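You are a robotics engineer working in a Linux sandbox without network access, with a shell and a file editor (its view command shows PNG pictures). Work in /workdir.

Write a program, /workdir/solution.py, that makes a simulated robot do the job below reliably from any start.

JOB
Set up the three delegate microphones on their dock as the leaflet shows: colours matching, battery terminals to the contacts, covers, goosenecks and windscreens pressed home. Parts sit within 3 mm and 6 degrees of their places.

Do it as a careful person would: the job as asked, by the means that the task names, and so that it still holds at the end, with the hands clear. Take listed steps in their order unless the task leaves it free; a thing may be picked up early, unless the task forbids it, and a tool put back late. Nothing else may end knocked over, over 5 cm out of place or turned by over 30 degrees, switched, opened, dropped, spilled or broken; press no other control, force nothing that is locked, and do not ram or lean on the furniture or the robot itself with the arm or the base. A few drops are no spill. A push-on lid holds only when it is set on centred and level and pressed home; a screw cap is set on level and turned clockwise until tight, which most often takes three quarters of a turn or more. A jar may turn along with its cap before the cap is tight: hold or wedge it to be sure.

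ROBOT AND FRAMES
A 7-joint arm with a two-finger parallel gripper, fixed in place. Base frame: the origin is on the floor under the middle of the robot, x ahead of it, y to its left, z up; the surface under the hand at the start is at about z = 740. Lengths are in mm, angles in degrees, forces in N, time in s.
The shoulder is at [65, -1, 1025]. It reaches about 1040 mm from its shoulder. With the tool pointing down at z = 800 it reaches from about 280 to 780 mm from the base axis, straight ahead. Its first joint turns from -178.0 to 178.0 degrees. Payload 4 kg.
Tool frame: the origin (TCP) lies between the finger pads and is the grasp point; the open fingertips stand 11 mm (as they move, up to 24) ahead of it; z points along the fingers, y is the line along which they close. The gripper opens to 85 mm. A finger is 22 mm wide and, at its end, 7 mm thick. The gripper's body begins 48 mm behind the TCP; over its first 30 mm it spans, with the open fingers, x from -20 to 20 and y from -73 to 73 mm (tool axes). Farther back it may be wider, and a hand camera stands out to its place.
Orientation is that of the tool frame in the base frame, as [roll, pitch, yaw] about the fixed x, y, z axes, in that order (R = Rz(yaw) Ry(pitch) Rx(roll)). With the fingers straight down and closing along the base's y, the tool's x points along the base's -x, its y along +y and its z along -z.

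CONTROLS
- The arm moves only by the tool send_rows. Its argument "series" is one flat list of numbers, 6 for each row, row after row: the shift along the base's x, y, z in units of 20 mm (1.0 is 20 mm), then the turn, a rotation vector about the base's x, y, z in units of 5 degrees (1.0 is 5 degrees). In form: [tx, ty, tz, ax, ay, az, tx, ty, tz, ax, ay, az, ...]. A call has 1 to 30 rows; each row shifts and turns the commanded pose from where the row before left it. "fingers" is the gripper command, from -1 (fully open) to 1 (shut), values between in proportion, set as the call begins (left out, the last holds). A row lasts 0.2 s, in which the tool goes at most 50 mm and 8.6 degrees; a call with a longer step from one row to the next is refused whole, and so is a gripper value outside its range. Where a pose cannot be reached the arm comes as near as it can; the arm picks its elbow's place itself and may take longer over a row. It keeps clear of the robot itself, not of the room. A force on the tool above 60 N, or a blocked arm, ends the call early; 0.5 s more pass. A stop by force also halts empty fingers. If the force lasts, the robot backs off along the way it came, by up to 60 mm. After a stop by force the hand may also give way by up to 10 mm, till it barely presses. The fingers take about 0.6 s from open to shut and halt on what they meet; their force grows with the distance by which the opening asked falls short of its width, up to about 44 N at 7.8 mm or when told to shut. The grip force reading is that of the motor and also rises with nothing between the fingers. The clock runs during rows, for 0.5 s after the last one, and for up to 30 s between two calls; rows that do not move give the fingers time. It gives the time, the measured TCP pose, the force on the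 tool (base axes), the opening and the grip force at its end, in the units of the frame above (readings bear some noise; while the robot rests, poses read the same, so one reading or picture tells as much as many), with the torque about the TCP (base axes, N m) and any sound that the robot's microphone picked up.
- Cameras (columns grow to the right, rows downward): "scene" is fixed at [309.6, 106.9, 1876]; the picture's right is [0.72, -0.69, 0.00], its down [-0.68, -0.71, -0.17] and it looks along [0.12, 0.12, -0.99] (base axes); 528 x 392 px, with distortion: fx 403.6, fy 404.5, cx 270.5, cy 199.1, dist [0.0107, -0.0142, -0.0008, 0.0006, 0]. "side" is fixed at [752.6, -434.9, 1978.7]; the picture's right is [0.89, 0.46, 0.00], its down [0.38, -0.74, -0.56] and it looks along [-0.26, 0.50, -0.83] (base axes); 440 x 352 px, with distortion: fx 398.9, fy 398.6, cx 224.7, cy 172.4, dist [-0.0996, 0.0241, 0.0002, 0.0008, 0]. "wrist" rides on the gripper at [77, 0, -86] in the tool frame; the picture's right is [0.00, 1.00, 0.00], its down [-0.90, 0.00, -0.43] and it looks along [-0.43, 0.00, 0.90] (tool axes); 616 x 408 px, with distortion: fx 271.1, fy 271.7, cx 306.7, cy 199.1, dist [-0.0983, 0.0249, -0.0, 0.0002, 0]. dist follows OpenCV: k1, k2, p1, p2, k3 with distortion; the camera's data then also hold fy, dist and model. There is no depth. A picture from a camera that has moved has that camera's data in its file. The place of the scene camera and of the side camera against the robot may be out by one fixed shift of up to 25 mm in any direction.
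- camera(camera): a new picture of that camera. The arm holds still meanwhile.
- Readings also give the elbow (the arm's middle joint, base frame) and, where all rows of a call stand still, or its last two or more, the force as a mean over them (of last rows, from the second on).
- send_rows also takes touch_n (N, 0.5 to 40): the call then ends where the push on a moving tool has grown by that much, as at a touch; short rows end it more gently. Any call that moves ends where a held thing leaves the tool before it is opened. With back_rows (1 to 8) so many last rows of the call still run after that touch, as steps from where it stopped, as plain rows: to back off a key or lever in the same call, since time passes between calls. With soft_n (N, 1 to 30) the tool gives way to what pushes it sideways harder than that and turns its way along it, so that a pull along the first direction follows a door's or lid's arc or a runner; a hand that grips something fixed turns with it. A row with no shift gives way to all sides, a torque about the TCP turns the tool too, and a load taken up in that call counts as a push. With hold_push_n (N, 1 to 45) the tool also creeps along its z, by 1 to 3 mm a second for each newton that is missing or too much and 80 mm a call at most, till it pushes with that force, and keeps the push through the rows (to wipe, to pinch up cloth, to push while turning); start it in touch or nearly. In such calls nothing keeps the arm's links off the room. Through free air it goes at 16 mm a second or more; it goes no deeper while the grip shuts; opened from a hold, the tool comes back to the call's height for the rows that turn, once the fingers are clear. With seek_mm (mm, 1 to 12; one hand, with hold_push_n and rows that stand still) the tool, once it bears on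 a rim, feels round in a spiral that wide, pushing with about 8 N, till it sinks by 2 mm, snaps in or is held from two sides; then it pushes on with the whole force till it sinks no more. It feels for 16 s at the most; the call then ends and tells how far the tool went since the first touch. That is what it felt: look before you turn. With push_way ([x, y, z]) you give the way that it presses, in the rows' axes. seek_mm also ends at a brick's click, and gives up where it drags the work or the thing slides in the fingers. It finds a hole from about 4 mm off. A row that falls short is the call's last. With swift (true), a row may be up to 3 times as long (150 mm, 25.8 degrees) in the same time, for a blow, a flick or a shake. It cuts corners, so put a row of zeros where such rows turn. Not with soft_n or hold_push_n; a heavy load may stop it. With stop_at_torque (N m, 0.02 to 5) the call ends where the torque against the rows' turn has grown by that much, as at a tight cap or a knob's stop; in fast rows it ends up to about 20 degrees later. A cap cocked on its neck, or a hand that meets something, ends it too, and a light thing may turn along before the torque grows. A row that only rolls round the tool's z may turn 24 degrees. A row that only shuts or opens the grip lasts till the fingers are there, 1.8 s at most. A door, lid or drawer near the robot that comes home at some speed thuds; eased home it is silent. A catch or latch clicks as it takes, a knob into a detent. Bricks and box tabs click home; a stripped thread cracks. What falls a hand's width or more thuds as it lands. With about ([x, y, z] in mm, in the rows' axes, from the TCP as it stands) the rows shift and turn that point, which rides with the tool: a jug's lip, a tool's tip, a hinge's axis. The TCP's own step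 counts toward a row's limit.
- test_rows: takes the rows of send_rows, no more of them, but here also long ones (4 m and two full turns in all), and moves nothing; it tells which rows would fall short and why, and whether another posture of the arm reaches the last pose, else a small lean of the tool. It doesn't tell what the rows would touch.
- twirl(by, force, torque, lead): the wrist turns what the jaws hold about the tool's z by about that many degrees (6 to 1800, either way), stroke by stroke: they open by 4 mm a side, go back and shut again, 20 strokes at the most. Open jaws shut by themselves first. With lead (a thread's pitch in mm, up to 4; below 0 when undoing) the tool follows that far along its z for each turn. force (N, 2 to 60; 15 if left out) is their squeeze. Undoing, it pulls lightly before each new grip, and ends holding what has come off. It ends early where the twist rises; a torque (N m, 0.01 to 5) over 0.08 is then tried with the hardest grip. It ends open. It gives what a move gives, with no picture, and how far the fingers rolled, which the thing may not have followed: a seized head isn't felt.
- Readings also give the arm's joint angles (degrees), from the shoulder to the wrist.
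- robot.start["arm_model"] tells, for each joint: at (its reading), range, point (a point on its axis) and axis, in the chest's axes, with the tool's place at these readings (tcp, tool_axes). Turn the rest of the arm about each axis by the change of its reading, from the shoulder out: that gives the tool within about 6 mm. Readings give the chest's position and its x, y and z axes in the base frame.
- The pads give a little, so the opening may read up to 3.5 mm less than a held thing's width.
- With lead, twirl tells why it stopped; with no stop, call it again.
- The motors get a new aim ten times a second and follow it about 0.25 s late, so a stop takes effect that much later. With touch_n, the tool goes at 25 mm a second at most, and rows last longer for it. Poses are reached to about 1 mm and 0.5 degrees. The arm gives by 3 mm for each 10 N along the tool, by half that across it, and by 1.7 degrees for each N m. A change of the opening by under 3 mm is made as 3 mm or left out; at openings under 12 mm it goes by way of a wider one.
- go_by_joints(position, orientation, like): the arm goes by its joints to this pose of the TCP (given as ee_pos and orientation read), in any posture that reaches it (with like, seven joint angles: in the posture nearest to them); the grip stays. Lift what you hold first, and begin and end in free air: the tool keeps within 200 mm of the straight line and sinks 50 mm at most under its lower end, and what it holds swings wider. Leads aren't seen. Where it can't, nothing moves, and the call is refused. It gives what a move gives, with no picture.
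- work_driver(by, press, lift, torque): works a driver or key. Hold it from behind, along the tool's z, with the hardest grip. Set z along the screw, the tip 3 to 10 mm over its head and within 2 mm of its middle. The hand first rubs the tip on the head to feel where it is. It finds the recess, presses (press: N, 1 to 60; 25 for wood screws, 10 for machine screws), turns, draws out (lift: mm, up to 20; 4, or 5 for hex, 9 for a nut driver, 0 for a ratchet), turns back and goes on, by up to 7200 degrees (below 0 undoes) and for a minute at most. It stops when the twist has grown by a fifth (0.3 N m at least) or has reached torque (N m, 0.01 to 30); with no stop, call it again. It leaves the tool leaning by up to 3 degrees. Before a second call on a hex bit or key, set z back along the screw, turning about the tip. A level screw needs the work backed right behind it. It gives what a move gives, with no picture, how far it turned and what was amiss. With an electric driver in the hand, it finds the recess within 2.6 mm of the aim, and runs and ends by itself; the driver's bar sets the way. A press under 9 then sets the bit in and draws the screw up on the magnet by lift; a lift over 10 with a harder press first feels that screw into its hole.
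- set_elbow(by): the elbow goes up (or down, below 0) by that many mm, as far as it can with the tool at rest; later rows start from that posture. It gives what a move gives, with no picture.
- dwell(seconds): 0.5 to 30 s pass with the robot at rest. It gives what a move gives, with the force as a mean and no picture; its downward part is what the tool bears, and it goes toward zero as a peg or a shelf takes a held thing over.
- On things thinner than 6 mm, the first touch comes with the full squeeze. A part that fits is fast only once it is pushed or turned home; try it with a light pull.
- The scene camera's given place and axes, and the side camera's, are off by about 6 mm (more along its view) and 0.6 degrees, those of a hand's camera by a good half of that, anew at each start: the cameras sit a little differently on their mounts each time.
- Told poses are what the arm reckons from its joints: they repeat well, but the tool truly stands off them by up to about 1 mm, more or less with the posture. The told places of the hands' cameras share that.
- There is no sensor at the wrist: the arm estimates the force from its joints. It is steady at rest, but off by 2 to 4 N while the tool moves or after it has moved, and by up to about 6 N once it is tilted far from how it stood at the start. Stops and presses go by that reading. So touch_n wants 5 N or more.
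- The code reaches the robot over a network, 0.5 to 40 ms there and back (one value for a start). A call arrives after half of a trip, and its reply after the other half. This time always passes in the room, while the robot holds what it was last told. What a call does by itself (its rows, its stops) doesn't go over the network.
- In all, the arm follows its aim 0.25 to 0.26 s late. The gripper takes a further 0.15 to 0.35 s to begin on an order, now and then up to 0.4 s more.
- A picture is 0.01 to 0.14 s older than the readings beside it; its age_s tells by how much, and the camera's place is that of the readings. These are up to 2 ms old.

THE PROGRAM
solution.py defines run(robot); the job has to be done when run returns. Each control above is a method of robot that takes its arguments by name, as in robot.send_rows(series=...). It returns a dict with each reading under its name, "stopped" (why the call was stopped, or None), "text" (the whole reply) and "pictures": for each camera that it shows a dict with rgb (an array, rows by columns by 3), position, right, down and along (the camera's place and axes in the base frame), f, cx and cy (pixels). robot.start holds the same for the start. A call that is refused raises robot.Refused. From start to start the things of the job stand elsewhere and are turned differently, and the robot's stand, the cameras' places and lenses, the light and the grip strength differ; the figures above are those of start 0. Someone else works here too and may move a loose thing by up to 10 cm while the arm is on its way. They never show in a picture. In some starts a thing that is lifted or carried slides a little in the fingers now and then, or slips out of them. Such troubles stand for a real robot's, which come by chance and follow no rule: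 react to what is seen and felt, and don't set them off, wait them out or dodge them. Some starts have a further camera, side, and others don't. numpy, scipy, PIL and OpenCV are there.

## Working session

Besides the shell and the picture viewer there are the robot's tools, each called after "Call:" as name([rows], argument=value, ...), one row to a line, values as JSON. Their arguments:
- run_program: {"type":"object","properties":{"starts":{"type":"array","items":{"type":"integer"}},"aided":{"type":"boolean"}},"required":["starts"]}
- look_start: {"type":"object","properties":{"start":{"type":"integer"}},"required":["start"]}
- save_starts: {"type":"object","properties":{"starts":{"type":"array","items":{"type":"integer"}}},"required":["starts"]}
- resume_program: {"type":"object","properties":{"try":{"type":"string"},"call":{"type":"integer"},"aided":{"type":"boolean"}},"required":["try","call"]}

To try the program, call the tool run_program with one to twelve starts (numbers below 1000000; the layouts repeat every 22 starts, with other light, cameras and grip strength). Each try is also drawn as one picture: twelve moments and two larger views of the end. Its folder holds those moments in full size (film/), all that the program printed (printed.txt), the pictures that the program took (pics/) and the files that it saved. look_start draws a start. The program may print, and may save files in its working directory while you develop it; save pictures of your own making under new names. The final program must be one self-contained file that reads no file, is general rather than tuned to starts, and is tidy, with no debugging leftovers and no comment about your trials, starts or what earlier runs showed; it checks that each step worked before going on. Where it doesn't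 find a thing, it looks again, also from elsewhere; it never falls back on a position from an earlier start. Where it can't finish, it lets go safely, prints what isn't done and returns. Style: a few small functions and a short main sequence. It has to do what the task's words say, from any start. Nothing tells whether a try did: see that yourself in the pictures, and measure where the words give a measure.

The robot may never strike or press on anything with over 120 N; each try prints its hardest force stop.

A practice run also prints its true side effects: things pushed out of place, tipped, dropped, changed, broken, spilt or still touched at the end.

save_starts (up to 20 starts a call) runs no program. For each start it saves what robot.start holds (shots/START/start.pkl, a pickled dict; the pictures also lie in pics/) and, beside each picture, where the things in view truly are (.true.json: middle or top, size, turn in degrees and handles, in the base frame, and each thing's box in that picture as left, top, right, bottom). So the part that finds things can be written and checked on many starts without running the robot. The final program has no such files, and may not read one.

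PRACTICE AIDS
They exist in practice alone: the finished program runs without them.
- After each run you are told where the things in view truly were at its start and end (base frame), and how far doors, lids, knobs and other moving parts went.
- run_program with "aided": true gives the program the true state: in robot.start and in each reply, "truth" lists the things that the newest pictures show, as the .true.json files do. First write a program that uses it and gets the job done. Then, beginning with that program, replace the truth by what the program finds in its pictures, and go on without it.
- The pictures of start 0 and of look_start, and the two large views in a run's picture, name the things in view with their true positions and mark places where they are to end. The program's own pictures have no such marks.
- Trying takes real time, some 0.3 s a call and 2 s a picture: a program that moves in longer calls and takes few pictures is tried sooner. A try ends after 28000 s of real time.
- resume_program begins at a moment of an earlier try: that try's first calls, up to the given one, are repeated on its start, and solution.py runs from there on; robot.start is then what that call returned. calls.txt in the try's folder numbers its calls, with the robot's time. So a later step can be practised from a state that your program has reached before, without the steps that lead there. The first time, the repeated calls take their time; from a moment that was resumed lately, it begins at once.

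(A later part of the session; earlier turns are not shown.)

Call:
run_program(starts=[11,12,13,14,15,16,17,18,19,20,21], aided=true)

```text
start 11: the program ran to its end; ended at 28 s after 22 calls; force stops 0; side effects: none; picture: runs/008_start11/film.png
truly, at the start (base frame, mm): charging dock middle [446.0, -67.0, 751.0], turned -87.0 degrees; delegate unit middle [520.0, 133.0, 758.0], turned -95.0 degrees; block battery middle [588.0, -49.0, 749.0], turned -18.0 degrees; name plate middle [393.0, -414.0, 778.0], turned -114.0 degrees; delegate unit middle [522.0, 431.0, 758.0], turned -59.0 degrees; block battery middle [594.0, 25.0, 749.0], turned 78.0 degrees; name plate middle [448.0, -290.0, 778.0], turned -114.0 degrees; delegate unit middle [583.0, 274.0, 758.0], turned -71.0 degrees; block battery middle [296.0, -217.0, 749.0], turned -177.0 degrees; name plate middle [420.0, -352.0, 778.0], turned -114.0 degrees; battery cover middle [332.0, 273.0, 747.0], turned 179.0 degrees; gooseneck middle [478.0, -378.0, 837.0], turned -24.0 degrees; foam windscreen middle [280.0, -307.0, 753.0], turned -92.0 degrees; battery cover middle [321.0, 393.0, 747.0], turned 10.0 degrees; gooseneck middle [450.0, -440.0, 837.0], turned -24.0 degrees; foam windscreen middle [311.0, -56.0, 753.0], turned 53.0 degrees
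truly, at the end (base frame, mm): charging dock middle [446.0, -67.0, 751.0], turned -87.0 degrees; delegate unit middle [520.0, 133.0, 758.0], turned -95.0 degrees; block battery middle [588.0, -49.0, 749.0], turned -18.0 degrees; name plate middle [393.0, -414.0, 778.0], turned -114.0 degrees; delegate unit middle [522.0, 431.0, 758.0], turned -59.0 degrees; block battery middle [594.0, 25.0, 749.0], turned 78.0 degrees; name plate middle [448.0, -290.0, 778.0], turned -114.0 degrees; delegate unit middle [583.0, 274.0, 758.0], turned -71.0 degrees; block battery middle [296.0, -217.0, 749.0], turned -177.0 degrees; name plate middle [420.0, -352.0, 778.0], turned -114.0 degrees; battery cover middle [332.0, 273.0, 747.0], turned 179.0 degrees; gooseneck middle [478.0, -378.0, 837.0], turned -24.0 degrees; foam windscreen middle [280.0, -307.0, 753.0], turned -92.0 degrees; battery cover middle [321.0, 393.0, 747.0], turned 10.0 degrees; gooseneck middle [450.0, -440.0, 837.0], turned -24.0 degrees; foam windscreen middle [311.0, -56.0, 753.0], turned 53.0 degrees

start 12: the program ran to its end; ended at 29 s after 22 calls; force stops 0; side effects: none; picture: runs/008_start12/film.png
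truly, at the start (base frame, mm): charging dock middle [423.0, 239.0, 751.0], turned -94.0 degrees; delegate unit middle [580.0, 261.0, 758.0], turned 11.0 degrees; block battery middle [273.0, -121.0, 749.0], turned -100.0 degrees; name plate middle [439.0, -108.0, 778.0], turned -98.0 degrees; delegate unit middle [580.0, 596.0, 758.0], turned 158.0 degrees; block battery middle [269.0, 88.0, 749.0], turned 58.0 degrees; name plate middle [459.0, 26.0, 778.0], turned -98.0 degrees; delegate unit middle [416.0, 497.0, 758.0], turned 84.0 degrees; block battery middle [248.0, 362.0, 749.0], turned -146.0 degrees; name plate middle [449.0, -41.0, 778.0], turned -98.0 degrees; battery cover middle [252.0, 692.0, 747.0], turned -121.0 degrees; gooseneck middle [511.0, -50.0, 837.0], turned -8.0 degrees; foam windscreen middle [689.0, -187.0, 753.0], turned -77.0 degrees; battery cover middle [242.0, 444.0, 747.0], turned -33.0 degrees; gooseneck middle [502.0, -117.0, 837.0], turned -8.0 degrees; foam windscreen middle [330.0, -100.0, 753.0], turned 88.0 degrees
truly, at the end (base frame, mm): charging dock middle [423.0, 239.0, 751.0], turned -94.0 degrees; delegate unit middle [580.0, 261.0, 758.0], turned 11.0 degrees; block battery middle [273.0, -121.0, 749.0], turned -100.0 degrees; name plate middle [439.0, -108.0, 778.0], turned -98.0 degrees; delegate unit middle [580.0, 596.0, 758.0], turned 158.0 degrees; block battery middle [269.0, 88.0, 749.0], turned 58.0 degrees; name plate middle [459.0, 26.0, 778.0], turned -98.0 degrees; delegate unit middle [416.0, 497.0, 758.0], turned 84.0 degrees; block battery middle [248.0, 362.0, 749.0], turned -146.0 degrees; name plate middle [449.0, -41.0, 778.0], turned -98.0 degrees; battery cover middle [252.0, 692.0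, 747.0], turned -121.0 degrees; gooseneck middle [511.0, -50.0, 837.0], turned -8.0 degrees; foam windscreen middle [689.0, -187.0, 753.0], turned -77.0 degrees; battery cover middle [242.0, 444.0, 747.0], turned -33.0 degrees; gooseneck middle [502.0, -117.0, 837.0], turned -8.0 degrees; foam windscreen middle [330.0, -100.0, 753.0], turned 88.0 degrees

start 13: the program ran to its end; ended at 31 s after 22 calls; force stops 0; side effects: none; picture: runs/008_start13/film.png
truly, at the start (base frame, mm): charging dock middle [641.0, 277.0, 751.0], turned -44.0 degrees; delegate unit middle [454.0, 403.0, 758.0], turned -40.0 degrees; block battery middle [576.0, 53.0, 749.0], turned -35.0 degrees; name plate middle [837.0, -85.0, 778.0], turned -52.0 degrees; delegate unit middle [208.0, 411.0, 758.0], turned -27.0 degrees; block battery middle [444.0, 92.0, 749.0], turned -96.0 degrees; name plate middle [754.0, 22.0, 778.0], turned -52.0 degrees; delegate unit middle [472.0, 566.0, 758.0], turned -44.0 degrees; block battery middle [336.0, 266.0, 749.0], turned -123.0 degrees; name plate middle [796.0, -32.0, 778.0], turned -52.0 degrees; battery cover middle [134.0, 510.0, 747.0], turned 138.0 degrees; gooseneck middle [845.0, 7.0, 837.0], turned 38.0 degrees; foam windscreen middle [638.0, -93.0, 753.0], turned -161.0 degrees; battery cover middle [308.0, 372.0, 747.0], turned -136.0 degrees; gooseneck middle [887.0, -47.0, 837.0], turned 38.0 degrees; foam windscreen middle [661.0, 41.0, 753.0], turned 136.0 degrees
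truly, at the end (base frame, mm): charging dock middle [641.0, 277.0, 751.0], turned -44.0 degrees; delegate unit middle [454.0, 403.0, 758.0], turned -40.0 degrees; block battery middle [576.0, 53.0, 749.0], turned -35.0 degrees; name plate middle [837.0, -85.0, 778.0], turned -52.0 degrees; delegate unit middle [208.0, 411.0, 758.0], turned -27.0 degrees; block battery middle [444.0, 92.0, 749.0], turned -96.0 degrees; name plate middle [754.0, 22.0, 778.0], turned -52.0 degrees; delegate unit middle [472.0, 566.0, 758.0], turned -44.0 degrees; block battery middle [336.0, 266.0, 749.0], turned -123.0 degrees; name plate middle [796.0, -32.0, 778.0], turned -52.0 degrees; battery cover middle [134.0, 510.0, 747.0], turned 138.0 degrees; gooseneck middle [845.0, 7.0, 837.0], turned 38.0 degrees; foam windscreen middle [638.0, -93.0, 753.0], turned -161.0 degrees; battery cover middle [308.0, 372.0, 747.0], turned -136.0 degrees; gooseneck middle [887.0, -47.0, 837.0], turned 38.0 degrees; foam windscreen middle [661.0, 41.0, 753.0], turned 136.0 degrees

start 14: the program ran to its end; ended at 31 s after 22 calls; force stops 0; side effects: none; picture: runs/008_start14/film.png
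truly, at the start (base frame, mm): charging dock middle [442.0, 329.0, 751.0], turned -47.0 degrees; delegate unit middle [233.0, 450.0, 758.0], turned 141.0 degrees; block battery middle [560.0, 124.0, 749.0], turned 128.0 degrees; name plate middle [732.0, 94.0, 778.0], turned -48.0 degrees; delegate unit middle [246.0, 789.0, 758.0], turned 15.0 degrees; block battery middle [262.0, 278.0, 749.0], turned 104.0 degrees; name plate middle [641.0, 195.0, 778.0], turned -48.0 degrees; delegate unit middle [317.0, 638.0, 758.0], turned -50.0 degrees; block battery middle [289.0, 197.0, 749.0], turned 55.0 degrees; name plate middle [686.0, 145.0, 778.0], turned -48.0 degrees; battery cover middle [1.0, 482.0, 747.0], turned -118.0 degrees; gooseneck middle [733.0, 187.0, 837.0], turned 42.0 degrees; foam windscreen middle [430.0, 58.0, 753.0], turned -109.0 degrees; battery cover middle [121.0, 554.0, 747.0], turned -171.0 degrees; gooseneck middle [779.0, 137.0, 837.0], turned 42.0 degrees; foam windscreen middle [410.0, 163.0, 753.0], turned -135.0 degrees
truly, at the end (base frame, mm): charging dock middle [442.0, 329.0, 751.0], turned -47.0 degrees; delegate unit middle [233.0, 450.0, 758.0], turned 141.0 degrees; block battery middle [560.0, 124.0, 749.0], turned 128.0 degrees; name plate middle [732.0, 94.0, 778.0], turned -48.0 degrees; delegate unit middle [246.0, 789.0, 758.0], turned 15.0 degrees; block battery middle [262.0, 278.0, 749.0], turned 104.0 degrees; name plate middle [641.0, 195.0, 778.0], turned -48.0 degrees; delegate unit middle [317.0, 638.0, 758.0], turned -50.0 degrees; block battery middle [289.0, 197.0, 749.0], turned 55.0 degrees; name plate middle [686.0, 145.0, 778.0], turned -48.0 degrees; battery cover middle [1.0, 482.0, 747.0],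 turned -118.0 degrees; gooseneck middle [733.0, 187.0, 837.0], turned 42.0 degrees; foam windscreen middle [430.0, 58.0, 753.0], turned -109.0 degrees; battery cover middle [121.0, 554.0, 747.0], turned -171.0 degrees; gooseneck middle [779.0, 137.0, 837.0], turned 42.0 degrees; foam windscreen middle [410.0, 163.0, 753.0], turned -135.0 degrees

start 15: the program ran to its end; ended at 29 s after 22 calls; force stops 0; side effects: none; picture: runs/008_start15/film.png
truly, at the start (base frame, mm): charging dock middle [488.0, 315.0, 751.0], turned -42.0 degrees; delegate unit middle [309.0, 633.0, 758.0], turned 155.0 degrees; block battery middle [335.0, 210.0, 749.0], turned 94.0 degrees; name plate middle [774.0, 57.0, 778.0], turned -42.0 degrees; delegate unit middle [69.0, 676.0, 758.0], turned -121.0 degrees; block battery middle [434.0, 169.0, 749.0], turned -179.0 degrees; name plate middle [672.0, 148.0, 778.0], turned -42.0 degrees; delegate unit middle [164.0, 520.0, 758.0], turned -163.0 degrees; block battery middle [245.0, 295.0, 749.0], turned 106.0 degrees; name plate middle [723.0, 103.0, 778.0], turned -42.0 degrees; battery cover middle [257.0, 405.0, 747.0], turned 23.0 degrees; gooseneck middle [765.0, 150.0, 837.0], turned 48.0 degrees; foam windscreen middle [398.0, 97.0, 753.0], turned -125.0 degrees; battery cover middle [113.0, 392.0, 747.0], turned 0.0 degrees; gooseneck middle [816.0, 104.0, 837.0], turned 48.0 degrees; foam windscreen middle [672.0, -70.0, 753.0], turned 61.0 degrees
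truly, at the end (base frame, mm): charging dock middle [488.0, 315.0, 751.0], turned -42.0 degrees; delegate unit middle [309.0, 633.0, 758.0], turned 155.0 degrees; block battery middle [335.0, 210.0, 749.0], turned 94.0 degrees; name plate middle [774.0, 57.0, 778.0], turned -42.0 degrees; delegate unit middle [69.0, 676.0, 758.0], turned -121.0 degrees; block battery middle [434.0, 169.0, 749.0], turned -179.0 degrees; name plate middle [672.0, 148.0, 778.0], turned -42.0 degrees; delegate unit middle [164.0, 520.0, 758.0], turned -163.0 degrees; block battery middle [245.0, 295.0, 749.0], turned 106.0 degrees; name plate middle [723.0, 103.0, 778.0], turned -42.0 degrees; battery cover middle [257.0, 405.0, 747.0], turned 23.0 degrees; gooseneck middle [765.0, 150.0, 837.0], turned 48.0 degrees; foam windscreen middle [398.0, 97.0, 753.0], turned -125.0 degrees; battery cover middle [113.0, 392.0, 747.0], turned 0.0 degrees; gooseneck middle [816.0, 104.0, 837.0], turned 48.0 degrees; foam windscreen middle [672.0, -70.0, 753.0], turned 61.0 degrees

start 16: the program ran to its end; ended at 29 s after 21 calls; force stops 0; side effects: none; picture: runs/008_start16/film.png
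truly, at the start (base frame, mm): charging dock middle [485.0, 394.0, 751.0], turned -56.0 degrees; delegate unit middle [287.0, 509.0, 758.0], turned -32.0 degrees; block battery middle [419.0, 250.0, 749.0], turned 33.0 degrees; name plate middle [693.0, 90.0, 778.0], turned -43.0 degrees; delegate unit middle [118.0, 714.0, 758.0], turned -77.0 degrees; block battery middle [488.0, 152.0, 749.0], turned 42.0 degrees; name plate middle [594.0, 183.0, 778.0], turned -43.0 degrees; delegate unit middle [283.0, 692.0, 758.0], turned -24.0 degrees; block battery middle [448.0, 91.0, 749.0], turned 10.0 degrees; name plate middle [644.0, 136.0, 778.0], turned -43.0 degrees; battery cover middle [28.0, 591.0, 747.0], turned -89.0 degrees; gooseneck middle [686.0, 183.0, 837.0], turned 47.0 degrees; foam windscreen middle [559.0, -13.0, 753.0], turned 165.0 degrees; battery cover middle [163.0, 570.0, 747.0], turned -16.0 degrees; gooseneck middle [736.0, 136.0, 837.0], turned 47.0 degrees; foam windscreen middle [673.0, 2.0, 753.0], turned 134.0 degrees
truly, at the end (base frame, mm): charging dock middle [485.0, 394.0, 751.0], turned -56.0 degrees; delegate unit middle [287.0, 509.0, 758.0], turned -32.0 degrees; block battery middle [419.0, 250.0, 749.0], turned 33.0 degrees; name plate middle [693.0, 90.0, 778.0], turned -43.0 degrees; delegate unit middle [118.0, 714.0, 758.0], turned -77.0 degrees; block battery middle [488.0, 152.0, 749.0], turned 42.0 degrees; name plate middle [594.0, 183.0, 778.0], turned -43.0 degrees; delegate unit middle [283.0, 692.0, 758.0], turned -24.0 degrees; block battery middle [448.0, 91.0, 749.0], turned 10.0 degrees; name plate middle [644.0, 136.0, 778.0], turned -43.0 degrees; battery cover middle [28.0, 591.0, 747.0], turned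 -89.0 degrees; gooseneck middle [686.0, 183.0, 837.0], turned 47.0 degrees; foam windscreen middle [559.0, -13.0, 753.0], turned 165.0 degrees; battery cover middle [163.0, 570.0, 747.0], turned -16.0 degrees; gooseneck middle [736.0, 136.0, 837.0], turned 47.0 degrees; foam windscreen middle [673.0, 2.0, 753.0], turned 134.0 degrees

start 17: the program ran to its end; ended at 30 s after 22 calls; force stops 0; side effects: none; picture: runs/008_start17/film.png
truly, at the start (base frame, mm): charging dock middle [441.0, 386.0, 751.0], turned 123.0 degrees; delegate unit middle [284.0, 247.0, 758.0], turned -26.0 degrees; block battery middle [395.0, 165.0, 749.0], turned -67.0 degrees; name plate middle [700.0, 9.0, 778.0], turned -62.0 degrees; delegate unit middle [108.0, 590.0, 758.0], turned 44.0 degrees; block battery middle [413.0, 58.0, 749.0], turned 101.0 degrees; name plate middle [635.0, 128.0, 778.0], turned -62.0 degrees; delegate unit middle [319.0, 586.0, 758.0], turned -27.0 degrees; block battery middle [488.0, 76.0, 749.0], turned -120.0 degrees; name plate middle [668.0, 69.0, 778.0], turned -62.0 degrees; battery cover middle [59.0, 494.0, 747.0], turned 114.0 degrees; gooseneck middle [723.0, 99.0, 837.0], turned 28.0 degrees; foam windscreen middle [787.0, 211.0, 753.0], turned -56.0 degrees; battery cover middle [134.0, 414.0, 747.0], turned -45.0 degrees; gooseneck middle [755.0, 39.0, 837.0], turned 28.0 degrees; foam windscreen middle [435.0, 129.0, 753.0], turned -131.0 degrees
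truly, at the end (base frame, mm): charging dock middle [441.0, 386.0, 751.0], turned 123.0 degrees; delegate unit middle [284.0, 247.0, 758.0], turned -26.0 degrees; block battery middle [395.0, 165.0, 749.0], turned -67.0 degrees; name plate middle [700.0, 9.0, 778.0], turned -62.0 degrees; delegate unit middle [108.0, 590.0, 758.0], turned 44.0 degrees; block battery middle [413.0, 58.0, 749.0], turned 101.0 degrees; name plate middle [635.0, 128.0, 778.0], turned -62.0 degrees; delegate unit middle [319.0, 586.0, 758.0], turned -27.0 degrees; block battery middle [488.0, 76.0, 749.0], turned -120.0 degrees; name plate middle [668.0, 69.0, 778.0], turned -62.0 degrees; battery cover middle [59.0, 494.0, 747.0], turned 114.0 degrees; gooseneck middle [723.0, 99.0, 837.0], turned 28.0 degrees; foam windscreen middle [787.0, 211.0, 753.0], turned -56.0 degrees; battery cover middle [134.0, 414.0, 747.0], turned -45.0 degrees; gooseneck middle [755.0, 39.0, 837.0], turned 28.0 degrees; foam windscreen middle [435.0, 129.0, 753.0], turned -131.0 degrees

start 18: the program ran to its end; ended at 29 s after 22 calls; force stops 0; side effects: none; picture: runs/008_start18/film.png
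truly, at the start (base frame, mm): charging dock middle [561.0, 65.0, 751.0], turned 0.0 degrees; delegate unit middle [588.0, 288.0, 758.0], turned -93.0 degrees; block battery middle [348.0, 131.0, 749.0], turned 88.0 degrees; name plate middle [505.0, -294.0, 778.0], turned -92.0 degrees; delegate unit middle [543.0, 591.0, 758.0], turned 142.0 degrees; block battery middle [381.0, -123.0, 749.0], turned -180.0 degrees; name plate middle [511.0, -158.0, 778.0], turned -92.0 degrees; delegate unit middle [537.0, 405.0, 758.0], turned 107.0 degrees; block battery middle [343.0, 340.0, 749.0], turned 48.0 degrees; name plate middle [508.0, -226.0, 778.0], turned -92.0 degrees; battery cover middle [427.0, 535.0, 747.0], turned 168.0 degrees; gooseneck middle [571.0, -228.0, 837.0], turned -2.0 degrees; foam windscreen middle [746.0, -281.0, 753.0], turned -171.0 degrees; battery cover middle [578.0, 205.0, 747.0], turned -171.0 degrees; gooseneck middle [568.0, -296.0, 837.0], turned -2.0 degrees; foam windscreen middle [364.0, -334.0, 753.0], turned -120.0 degrees
truly, at the end (base frame, mm): charging dock middle [561.0, 65.0, 751.0], turned 0.0 degrees; delegate unit middle [588.0, 288.0, 758.0], turned -93.0 degrees; block battery middle [348.0, 131.0, 749.0], turned 88.0 degrees; name plate middle [505.0, -294.0, 778.0], turned -92.0 degrees; delegate unit middle [543.0, 591.0, 758.0], turned 142.0 degrees; block battery middle [381.0, -123.0, 749.0], turned -180.0 degrees; name plate middle [511.0, -158.0, 778.0], turned -92.0 degrees; delegate unit middle [537.0, 405.0, 758.0], turned 107.0 degrees; block battery middle [343.0, 340.0, 749.0], turned 48.0 degrees; name plate middle [508.0, -226.0, 778.0], turned -92.0 degrees; battery cover middle [427.0,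 535.0, 747.0], turned 168.0 degrees; gooseneck middle [571.0, -228.0, 837.0], turned -2.0 degrees; foam windscreen middle [746.0, -281.0, 753.0], turned -171.0 degrees; battery cover middle [578.0, 205.0, 747.0], turned -171.0 degrees; gooseneck middle [568.0, -296.0, 837.0], turned -2.0 degrees; foam windscreen middle [364.0, -334.0, 753.0], turned -120.0 degrees

start 19: the program ran to its end; ended at 28 s after 21 calls; force stops 0; side effects: none; picture: runs/008_start19/film.png
truly, at the start (base frame, mm): charging dock middle [463.0, 330.0, 751.0], turned -50.0 degrees; delegate unit middle [311.0, 460.0, 758.0], turned -45.0 degrees; block battery middle [727.0, -48.0, 749.0], turned -63.0 degrees; name plate middle [673.0, 33.0, 778.0], turned -40.0 degrees; delegate unit middle [30.0, 528.0, 758.0], turned 24.0 degrees; block battery middle [419.0, 102.0, 749.0], turned 29.0 degrees; name plate middle [569.0, 121.0, 778.0], turned -40.0 degrees; delegate unit middle [202.0, 568.0, 758.0], turned -122.0 degrees; block battery middle [352.0, 236.0, 749.0], turned 140.0 degrees; name plate middle [621.0, 77.0, 778.0], turned -40.0 degrees; battery cover middle [130.0, 727.0, 747.0], turned 113.0 degrees; gooseneck middle [662.0, 125.0, 837.0], turned 50.0 degrees; foam windscreen middle [781.0, 169.0, 753.0], turned 95.0 degrees; battery cover middle [66.0, 646.0, 747.0], turned 108.0 degrees; gooseneck middle [713.0, 81.0, 837.0], turned 50.0 degrees; foam windscreen middle [708.0, 297.0, 753.0], turned 49.0 degrees
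truly, at the end (base frame, mm): charging dock middle [463.0, 330.0, 751.0], turned -50.0 degrees; delegate unit middle [311.0, 460.0, 758.0], turned -45.0 degrees; block battery middle [727.0, -48.0, 749.0], turned -63.0 degrees; name plate middle [673.0, 33.0, 778.0], turned -40.0 degrees; delegate unit middle [30.0, 528.0, 758.0], turned 24.0 degrees; block battery middle [419.0, 102.0, 749.0], turned 29.0 degrees; name plate middle [569.0, 121.0, 778.0], turned -40.0 degrees; delegate unit middle [202.0, 568.0, 758.0], turned -122.0 degrees; block battery middle [352.0, 236.0, 749.0], turned 140.0 degrees; name plate middle [621.0, 77.0, 778.0], turned -40.0 degrees; battery cover middle [130.0, 727.0, 747.0], turned 113.0 degrees; gooseneck middle [662.0, 125.0, 837.0], turned 50.0 degrees; foam windscreen middle [781.0, 169.0, 753.0], turned 95.0 degrees; battery cover middle [66.0, 646.0, 747.0], turned 108.0 degrees; gooseneck middle [713.0, 81.0, 837.0], turned 50.0 degrees; foam windscreen middle [708.0, 297.0, 753.0], turned 49.0 degrees

start 20: the program ran to its end; ended at 30 s after 22 calls; force stops 0; side effects: none; picture: runs/008_start20/film.png
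truly, at the start (base frame, mm): charging dock middle [542.0, 355.0, 751.0], turned -43.0 degrees; delegate unit middle [399.0, 524.0, 758.0], turned 149.0 degrees; block battery middle [505.0, 145.0, 749.0], turned 18.0 degrees; name plate middle [761.0, 44.0, 778.0], turned -48.0 degrees; delegate unit middle [286.0, 683.0, 758.0], turned -49.0 degrees; block battery middle [401.0, 288.0, 749.0], turned -86.0 degrees; name plate middle [670.0, 145.0, 778.0], turned -48.0 degrees; delegate unit middle [130.0, 602.0, 758.0], turned 138.0 degrees; block battery middle [605.0, 70.0, 749.0], turned 53.0 degrees; name plate middle [716.0, 95.0, 778.0], turned -48.0 degrees; battery cover middle [200.0, 360.0, 747.0], turned -121.0 degrees; gooseneck middle [763.0, 137.0, 837.0], turned 42.0 degrees; foam windscreen middle [719.0, -85.0, 753.0], turned 164.0 degrees; battery cover middle [280.0, 443.0, 747.0], turned 27.0 degrees; gooseneck middle [808.0, 86.0, 837.0], turned 42.0 degrees; foam windscreen middle [304.0, 198.0, 753.0], turned 95.0 degrees
truly, at the end (base frame, mm): charging dock middle [542.0, 355.0, 751.0], turned -43.0 degrees; delegate unit middle [399.0, 524.0, 758.0], turned 149.0 degrees; block battery middle [505.0, 145.0, 749.0], turned 18.0 degrees; name plate middle [761.0, 44.0, 778.0], turned -48.0 degrees; delegate unit middle [286.0, 683.0, 758.0], turned -49.0 degrees; block battery middle [401.0, 288.0, 749.0], turned -86.0 degrees; name plate middle [670.0, 145.0, 778.0], turned -48.0 degrees; delegate unit middle [130.0, 602.0, 758.0], turned 138.0 degrees; block battery middle [605.0, 70.0, 749.0], turned 53.0 degrees; name plate middle [716.0, 95.0, 778.0], turned -48.0 degrees; battery cover middle [200.0, 360.0, 747.0], turned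 -121.0 degrees; gooseneck middle [763.0, 137.0, 837.0], turned 42.0 degrees; foam windscreen middle [719.0, -85.0, 753.0], turned 164.0 degrees; battery cover middle [280.0, 443.0, 747.0], turned 27.0 degrees; gooseneck middle [808.0, 86.0, 837.0], turned 42.0 degrees; foam windscreen middle [304.0, 198.0, 753.0], turned 95.0 degrees

start 21: the program ran to its end; ended at 26 s after 21 calls; force stops 0; side effects: none; picture: runs/008_start21/film.png
truly, at the start (base frame, mm): charging dock middle [556.0, 352.0, 751.0], turned 134.0 degrees; delegate unit middle [357.0, 455.0, 758.0], turned -43.0 degrees; block battery middle [455.0, 84.0, 749.0], turned 56.0 degrees; name plate middle [764.0, 76.0, 778.0], turned -54.0 degrees; delegate unit middle [232.0, 682.0, 758.0], turned -143.0 degrees; block battery middle [498.0, 199.0, 749.0], turned -72.0 degrees; name plate middle [684.0, 185.0, 778.0], turned -54.0 degrees; delegate unit middle [337.0, 551.0, 758.0], turned -46.0 degrees; block battery middle [434.0, 249.0, 749.0], turned 79.0 degrees; name plate middle [724.0, 130.0, 778.0], turned -54.0 degrees; battery cover middle [197.0, 562.0, 747.0], turned -121.0 degrees; gooseneck middle [775.0, 168.0, 837.0], turned 36.0 degrees; foam windscreen middle [584.0, 48.0, 753.0], turned 123.0 degrees; battery cover middle [129.0, 460.0, 747.0], turned 53.0 degrees; gooseneck middle [815.0, 113.0, 837.0], turned 36.0 degrees; foam windscreen middle [666.0, 28.0, 753.0], turned -82.0 degrees
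truly, at the end (base frame, mm): charging dock middle [556.0, 352.0, 751.0], turned 134.0 degrees; delegate unit middle [357.0, 455.0, 758.0], turned -43.0 degrees; block battery middle [455.0, 84.0, 749.0], turned 56.0 degrees; name plate middle [764.0, 76.0, 778.0], turned -54.0 degrees; delegate unit middle [232.0, 682.0, 758.0], turned -143.0 degrees; block battery middle [498.0, 199.0, 749.0], turned -72.0 degrees; name plate middle [684.0, 185.0, 778.0], turned -54.0 degrees; delegate unit middle [337.0, 551.0, 758.0], turned -46.0 degrees; block battery middle [434.0, 249.0, 749.0], turned 79.0 degrees; name plate middle [724.0, 130.0, 778.0], turned -54.0 degrees; battery cover middle [197.0, 562.0, 747.0], turned -121.0 degrees; gooseneck middle [775.0, 168.0, 837.0], turned 36.0 degrees; foam windscreen middle [584.0, 48.0, 753.0], turned 123.0 degrees; battery cover middle [129.0, 460.0, 747.0], turned 53.0 degrees; gooseneck middle [815.0, 113.0, 837.0], turned 36.0 degrees; foam windscreen middle [666.0, 28.0, 753.0], turned -82.0 degrees
```

View /workdir/v/a.png

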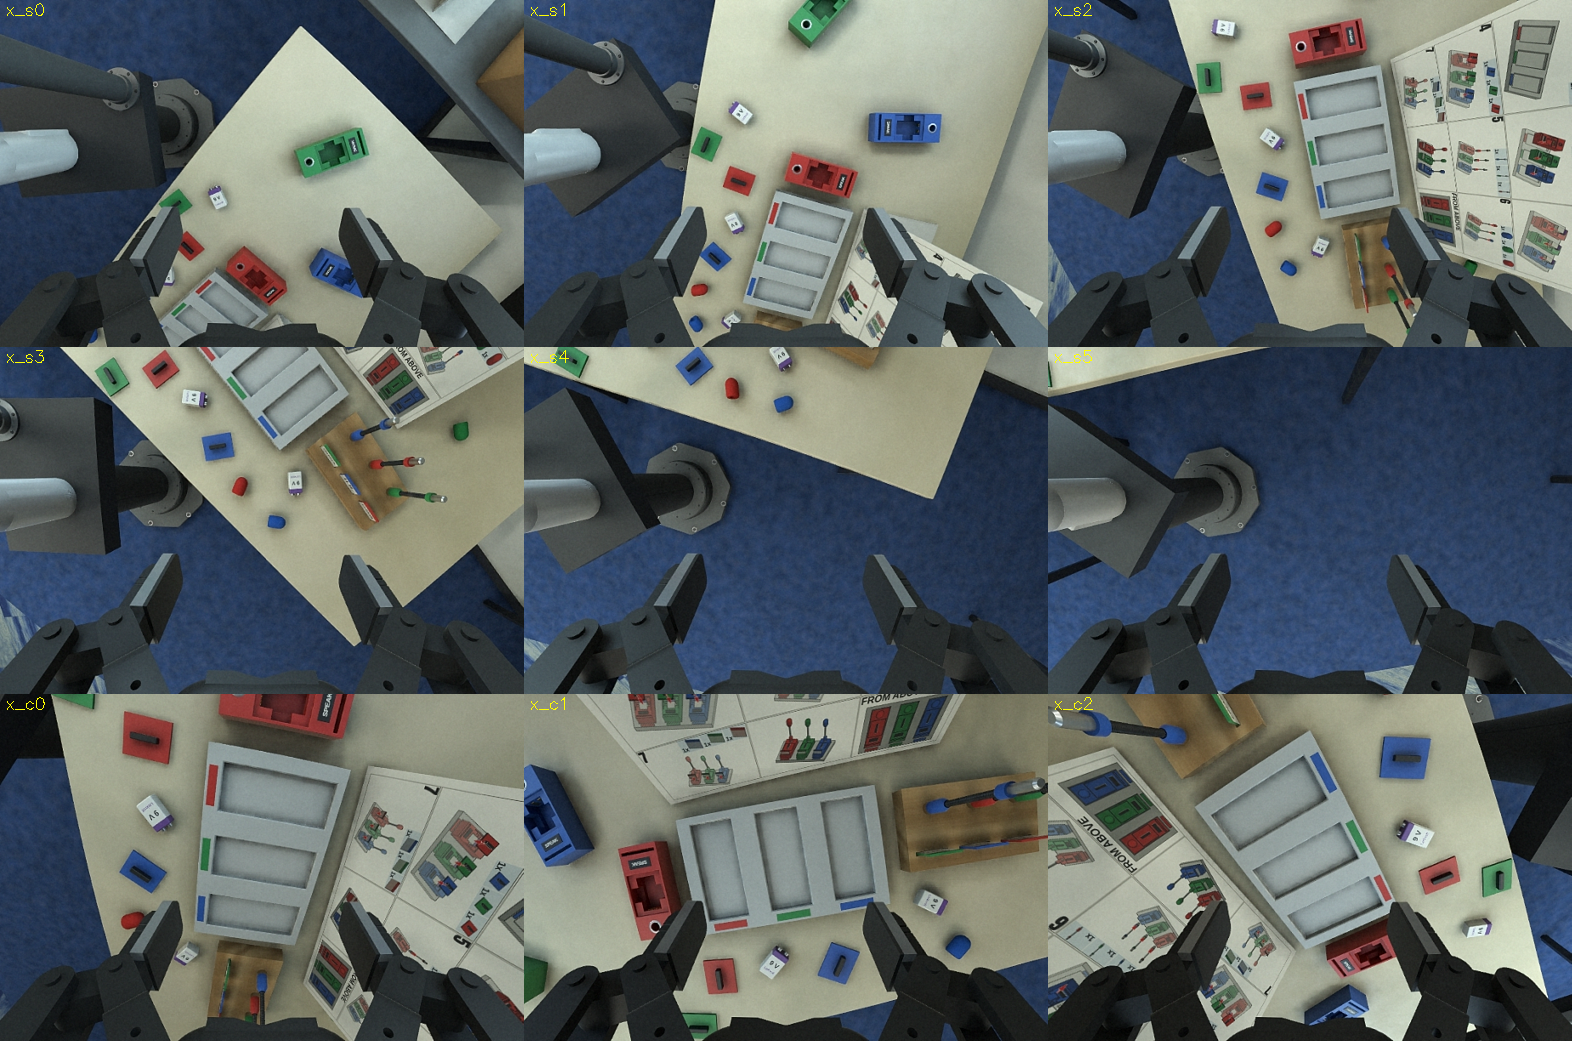

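```bash
cd /workdir && ls && ls dev runs | head -80 && cat dev/base0.py && cat dev/meas.py
```

```text
dev
pics
runs
shots
solution.py
start0
tab.py
v
dev:
Q.pkl
base0.py
e1.py
e2.py
e3.py
e4.py
m1.py
m2.py
m3.py
m4.py
meas.py
mont.py
rect.py

runs:
003_start5
004_start2
005_start2
006_start2
007_start0
007_start1
007_start10
007_start2
007_start3
007_start4
007_start5
007_start6
007_start7
007_start8
007_start9
008_start11
008_start12
008_start13
008_start14
008_start15
008_start16
008_start17
008_start18
008_start19
008_start20
008_start21
import numpy as np, cv2, pickle, time
from scipy.spatial.transform import Rotation as Rot
def Rrpy(o): return Rot.from_euler('xyz', o, degrees=True).as_matrix()
def Rz(a): return Rot.from_euler('z', a, degrees=True).as_matrix()
def Ry(a): return Rot.from_euler('y', a, degrees=True).as_matrix()
def Rx(a): return Rot.from_euler('x', a, degrees=True).as_matrix()
def down(yaw, tilt=0):
    "tool down, camera (tool x) toward heading yaw; tilt>0 turns the camera's view toward straight down"
    return Rz(yaw) @ Rx(180) @ Ry(tilt)
CAM = np.array([77., 0, -86])
class Arm:
    def __init__(s, robot):
        s.r = robot; s.st = robot.start; s.n = 0; s.log = []
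    @property
    def p(s): return np.array(s.st['ee_pos'])
    @property
    def R(s): return Rrpy(s.st['orientation'])
    def show(s, tag=''):
        st = s.st
        print(tag, 't', st['t'], 'p', st['ee_pos'], 'o', st['orientation'], 'F', st['force'], 'T', st['torque'], 'w', st['gripper_width'], st['finger_force'], 'q', st['joint angles'], 'stop', st['stopped'], st.get('sound'))
    def go(s, p, R=None, step=40, turn=8, pad=0, **kw):
        R = s.R if R is None else R
        d = np.array(p, float) - s.p
        rv = Rot.from_matrix(R @ s.R.T).as_rotvec(degrees=True)
        n = int(max(1, np.ceil(np.linalg.norm(d) / step), np.ceil(np.linalg.norm(rv) / turn)))
        row = list(d / n / 20) + list(rv / n / 5)
        rows = [row] * n + [[0] * 6] * pad
        while rows:
            s.st = s.r.send_rows(series=[float(x) for r in rows[:30] for x in r], **kw); rows = rows[30:]
            if s.st['stopped']: break
        return s.st
    def joints(s, p, R, like=None):
        o = Rot.from_matrix(R).as_euler('xyz', degrees=True)
        kw = {} if like is None else dict(like=[float(x) for x in like])
        s.st = s.r.go_by_joints(position=[float(x) for x in p], orientation=[float(x) for x in o], **kw)
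    def snap(s, tag, cam='wrist'):
        st = s.r.camera(camera=cam)
        d = dict(st['pictures'][cam]); d['st'] = {k: v for k, v in st.items() if k != 'pictures'}
        pickle.dump(d, open(f'{tag}.pkl', 'wb'))
        cv2.imwrite(f'{tag}.png', d['rgb'][..., ::-1])
        return d
    def view(s, target, dist, yaw, tilt):
        R = down(yaw, tilt); along = R @ np.array([-0.43, 0, 0.903])
        return np.array(target) - along * dist - R @ CAM, R
import sys,pickle,cv2,numpy as np
from scipy.spatial.transform import Rotation as Rot
from scipy.optimize import least_squares
def T6(v):
    T=np.eye(4); T[:3,3]=v[:3]; T[:3,:3]=Rot.from_rotvec(v[3:6],degrees=True).as_matrix(); return T
def Tp(x,y,z,yaw): return T6([x,y,z,0,0,yaw])
def ap(T,P): return P@T[:3,:3].T+T[:3,3]
class View:
    def __init__(s,d):
        s.d=d; s.img=d['rgb'].astype('f4'); T=np.eye(4)
        u,_,vt=np.linalg.svd(np.array([d['right'],d['down'],d['along']]).T); T[:3,:3]=u@vt; T[:3,3]=d['position']; s.told=T
        g=cv2.GaussianBlur(d['rgb'],(0,0),1.5).max(2)
        m=np.zeros(g.shape,'u1'); cv2.fillPoly(m,[np.array([[0,315],[140,285],[165,245],[188,236],[216,236],[220,300],[200,365],[410,365],[385,300],[388,236],[420,236],[445,245],[470,285],[616,310],[616,408],[0,408]])],1)
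        s.mask=m
    def px(s,q):
        d=s.d; x,y=q[...,0]/q[...,2],q[...,1]/q[...,2]; k=d['dist']; r=x*x+y*y; g=1+k[0]*r+k[1]*r*r
        return np.stack([d['f']*(x*g+2*k[2]*x*y+k[3]*(r+2*x*x))+d['cx'],d['fy']*(y*g+k[2]*(r+2*y*y)+2*k[3]*x*y)+d['cy']],-1)
def seg(a,b,n): 
    a,b=np.array(a,float),np.array(b,float); t=(np.arange(n)+1)/(n+1); return np.hstack([a+t[:,None]*(b-a),np.tile((b-a)/np.linalg.norm(b-a),(n,1))])
def rect(cx,cy,z,w,h,nx,ny):
    x0,x1,y0,y1=cx-w/2,cx+w/2,cy-h/2,cy+h/2
    return np.vstack([seg([x0,y0,z],[x1,y0,z],nx),seg([x0,y1,z],[x1,y1,z],nx),seg([x0,y0,z],[x0,y1,z],ny),seg([x1,y0,z],[x1,y1,z],ny)])
def circ(cx,cy,z,r,n):
    a=np.arange(n)*2*np.pi/n; return np.c_[cx+r*np.cos(a),cy+r*np.sin(a),0*a+z,-np.sin(a),np.cos(a),0*a]
def edges(v,uv,n,r):
    t=np.arange(-r-1,r+1.01,.25); tan=n[:,::-1]*[1,-1]; prof=0
    for o in(-1,0,1):
        m=(uv[:,None]+t[None,:,None]*n[:,None]+o*tan[:,None]).astype('f4'); prof=prof+cv2.remap(v.img,m[...,0],m[...,1],cv2.INTER_CUBIC)/3
    g=np.linalg.norm(prof[:,6:]-prof[:,:-6],axis=2); t=t[3:-3]
    pk=(g[:,1:-1]>=g[:,2:])&(g[:,1:-1]>=g[:,:-2])
    i=np.argmax(g[:,1:-1]*pk*np.exp(-.5*(t[1:-1]/r)**2*2),1)+1; k=np.arange(len(i))
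    a,b,c=g[k,i-1],g[k,i],g[k,i+1]; off=t[i]+.25*np.clip(.5*(a-c)/(a-2*b+c-1e-9),-1,1)
    return off,b*pk.any(1)
def bundle(obs,P,free,rs=(8,6,4,3,2,2,1.5,1.5),prior={},draw=None):
    "obs: list of (view, fn(P,view)->(T_obj, E, vis(campos)))"
    def unpack(x): Q=dict(P); Q.update(zip(free,x)); return Q
    def cam(Q,v): return v.told@T6([Q[f'h{i}'] for i in range(6)])@T6([Q.get(f'{v.name}_{i}',0) for i in range(6)])
    def pts(Q,v,fn):
        C=cam(Q,v); T,E=fn(Q,C[:3,3]); M=np.linalg.inv(C)@T; return ap(M,E[:,:3]),ap(M,E[:,:3]+E[:,3:6]*.1),E
    x=np.array([P[k] for k in free],float); x0=x.copy(); sg=np.array([prior.get(k,30) for k in free])
    for r in rs:
        Q=unpack(x); ms=[]
        for v,fn in obs:
            q,q2,E=pts(Q,v,fn); uv=v.px(q); t=v.px(q2)-uv; t/=np.linalg.norm(t,axis=1)[:,None]; n=t[:,::-1]*[1,-1]
            ok=(q[:,2]>20)&(uv[:,0]>5)&(uv[:,0]<610)&(uv[:,1]>5)&(uv[:,1]<402)&(np.abs(q[:,0]/q[:,2])<1.5)
            if E.shape[1]>6: ok&=E[:,6]>0
            ii=np.clip(uv,0,[615,407]).astype(int); ok&=v.mask[ii[:,1],ii[:,0]]==0
            off,g=edges(v,uv,n,r); ok&=g>7
            ms.append((ok,(uv+off[:,None]*n)[ok],n[ok],np.minimum(1,g[ok]/30)))
        def res(x):
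            Q=unpack(x); return np.concatenate([w*np.sum((v.px(pts(Q,v,fn)[0][ok])-u)*n,1) for (v,fn),(ok,u,n,w) in zip(obs,ms)])
        for _ in range(3):
            r0=res(x); J=np.array([(res(x+np.eye(len(x))[i]*.01)-r0)/.01 for i in range(len(x))]).T
            W=1/(1+(r0/(r/5))**2)**2
            H=J.T@(J*W[:,None])+np.diag(1/sg**2); x=x-np.linalg.solve(H,J.T@(W*r0)+(x-x0)/sg**2)
    Q=unpack(x); print('n',len(r0),'med',np.median(np.abs(r0)))
    if draw:
        for (v,fn),(ok,u,n,w) in zip(obs,ms):
            if not hasattr(v,'dr'): v.dr=cv2.resize(v.d['rgb'][...,::-1],None,fx=4,fy=4,interpolation=cv2.INTER_CUBIC)
            for p in v.px(pts(Q,v,fn)[0][ok]): cv2.circle(v.dr,tuple(int(a) for a in np.round((p+.5)*4-.5)),1,(0,255,255),-1)
            cv2.imwrite(f'v/fit_{v.name}.png',v.dr)
    return Q
def load(n,r='005_start2'):
    v=View(pickle.load(open(f'/workdir/runs/{r}/x_{n}.pkl','rb'))); v.name=n; return v
def flag(E,ok): return np.c_[E,np.broadcast_to(ok,len(E))]
def box_edges(cx,cy,z0,z1,w,h,c,n=8,top=True):
    "visible edges of a box seen from c (object frame)"
    x0,x1,y0,y1=cx-w/2,cx+w/2,cy-h/2,cy+h/2; m=8
    f={'x0':c[0]<x0-m,'x1':c[0]>x1+m,'y0':c[1]<y0-m,'y1':c[1]>y1+m}
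    o=[flag(rect(cx,cy,z1,w,h,n,n),top)]
    o+=[flag(seg([x0,y0,z0],[x0,y1,z0],n),f['x0']),flag(seg([x1,y0,z0],[x1,y1,z0],n),f['x1']),flag(seg([x0,y0,z0],[x1,y0,z0],n),f['y0']),flag(seg([x0,y1,z0],[x1,y1,z0],n),f['y1'])]
    for x,a in((x0,'x0'),(x1,'x1')):
        for y,b in((y0,'y0'),(y1,'y1')): o.append(flag(seg([x,y,z0],[x,y,z1],3),f[a]|f[b]))
    return np.vstack(o)
```

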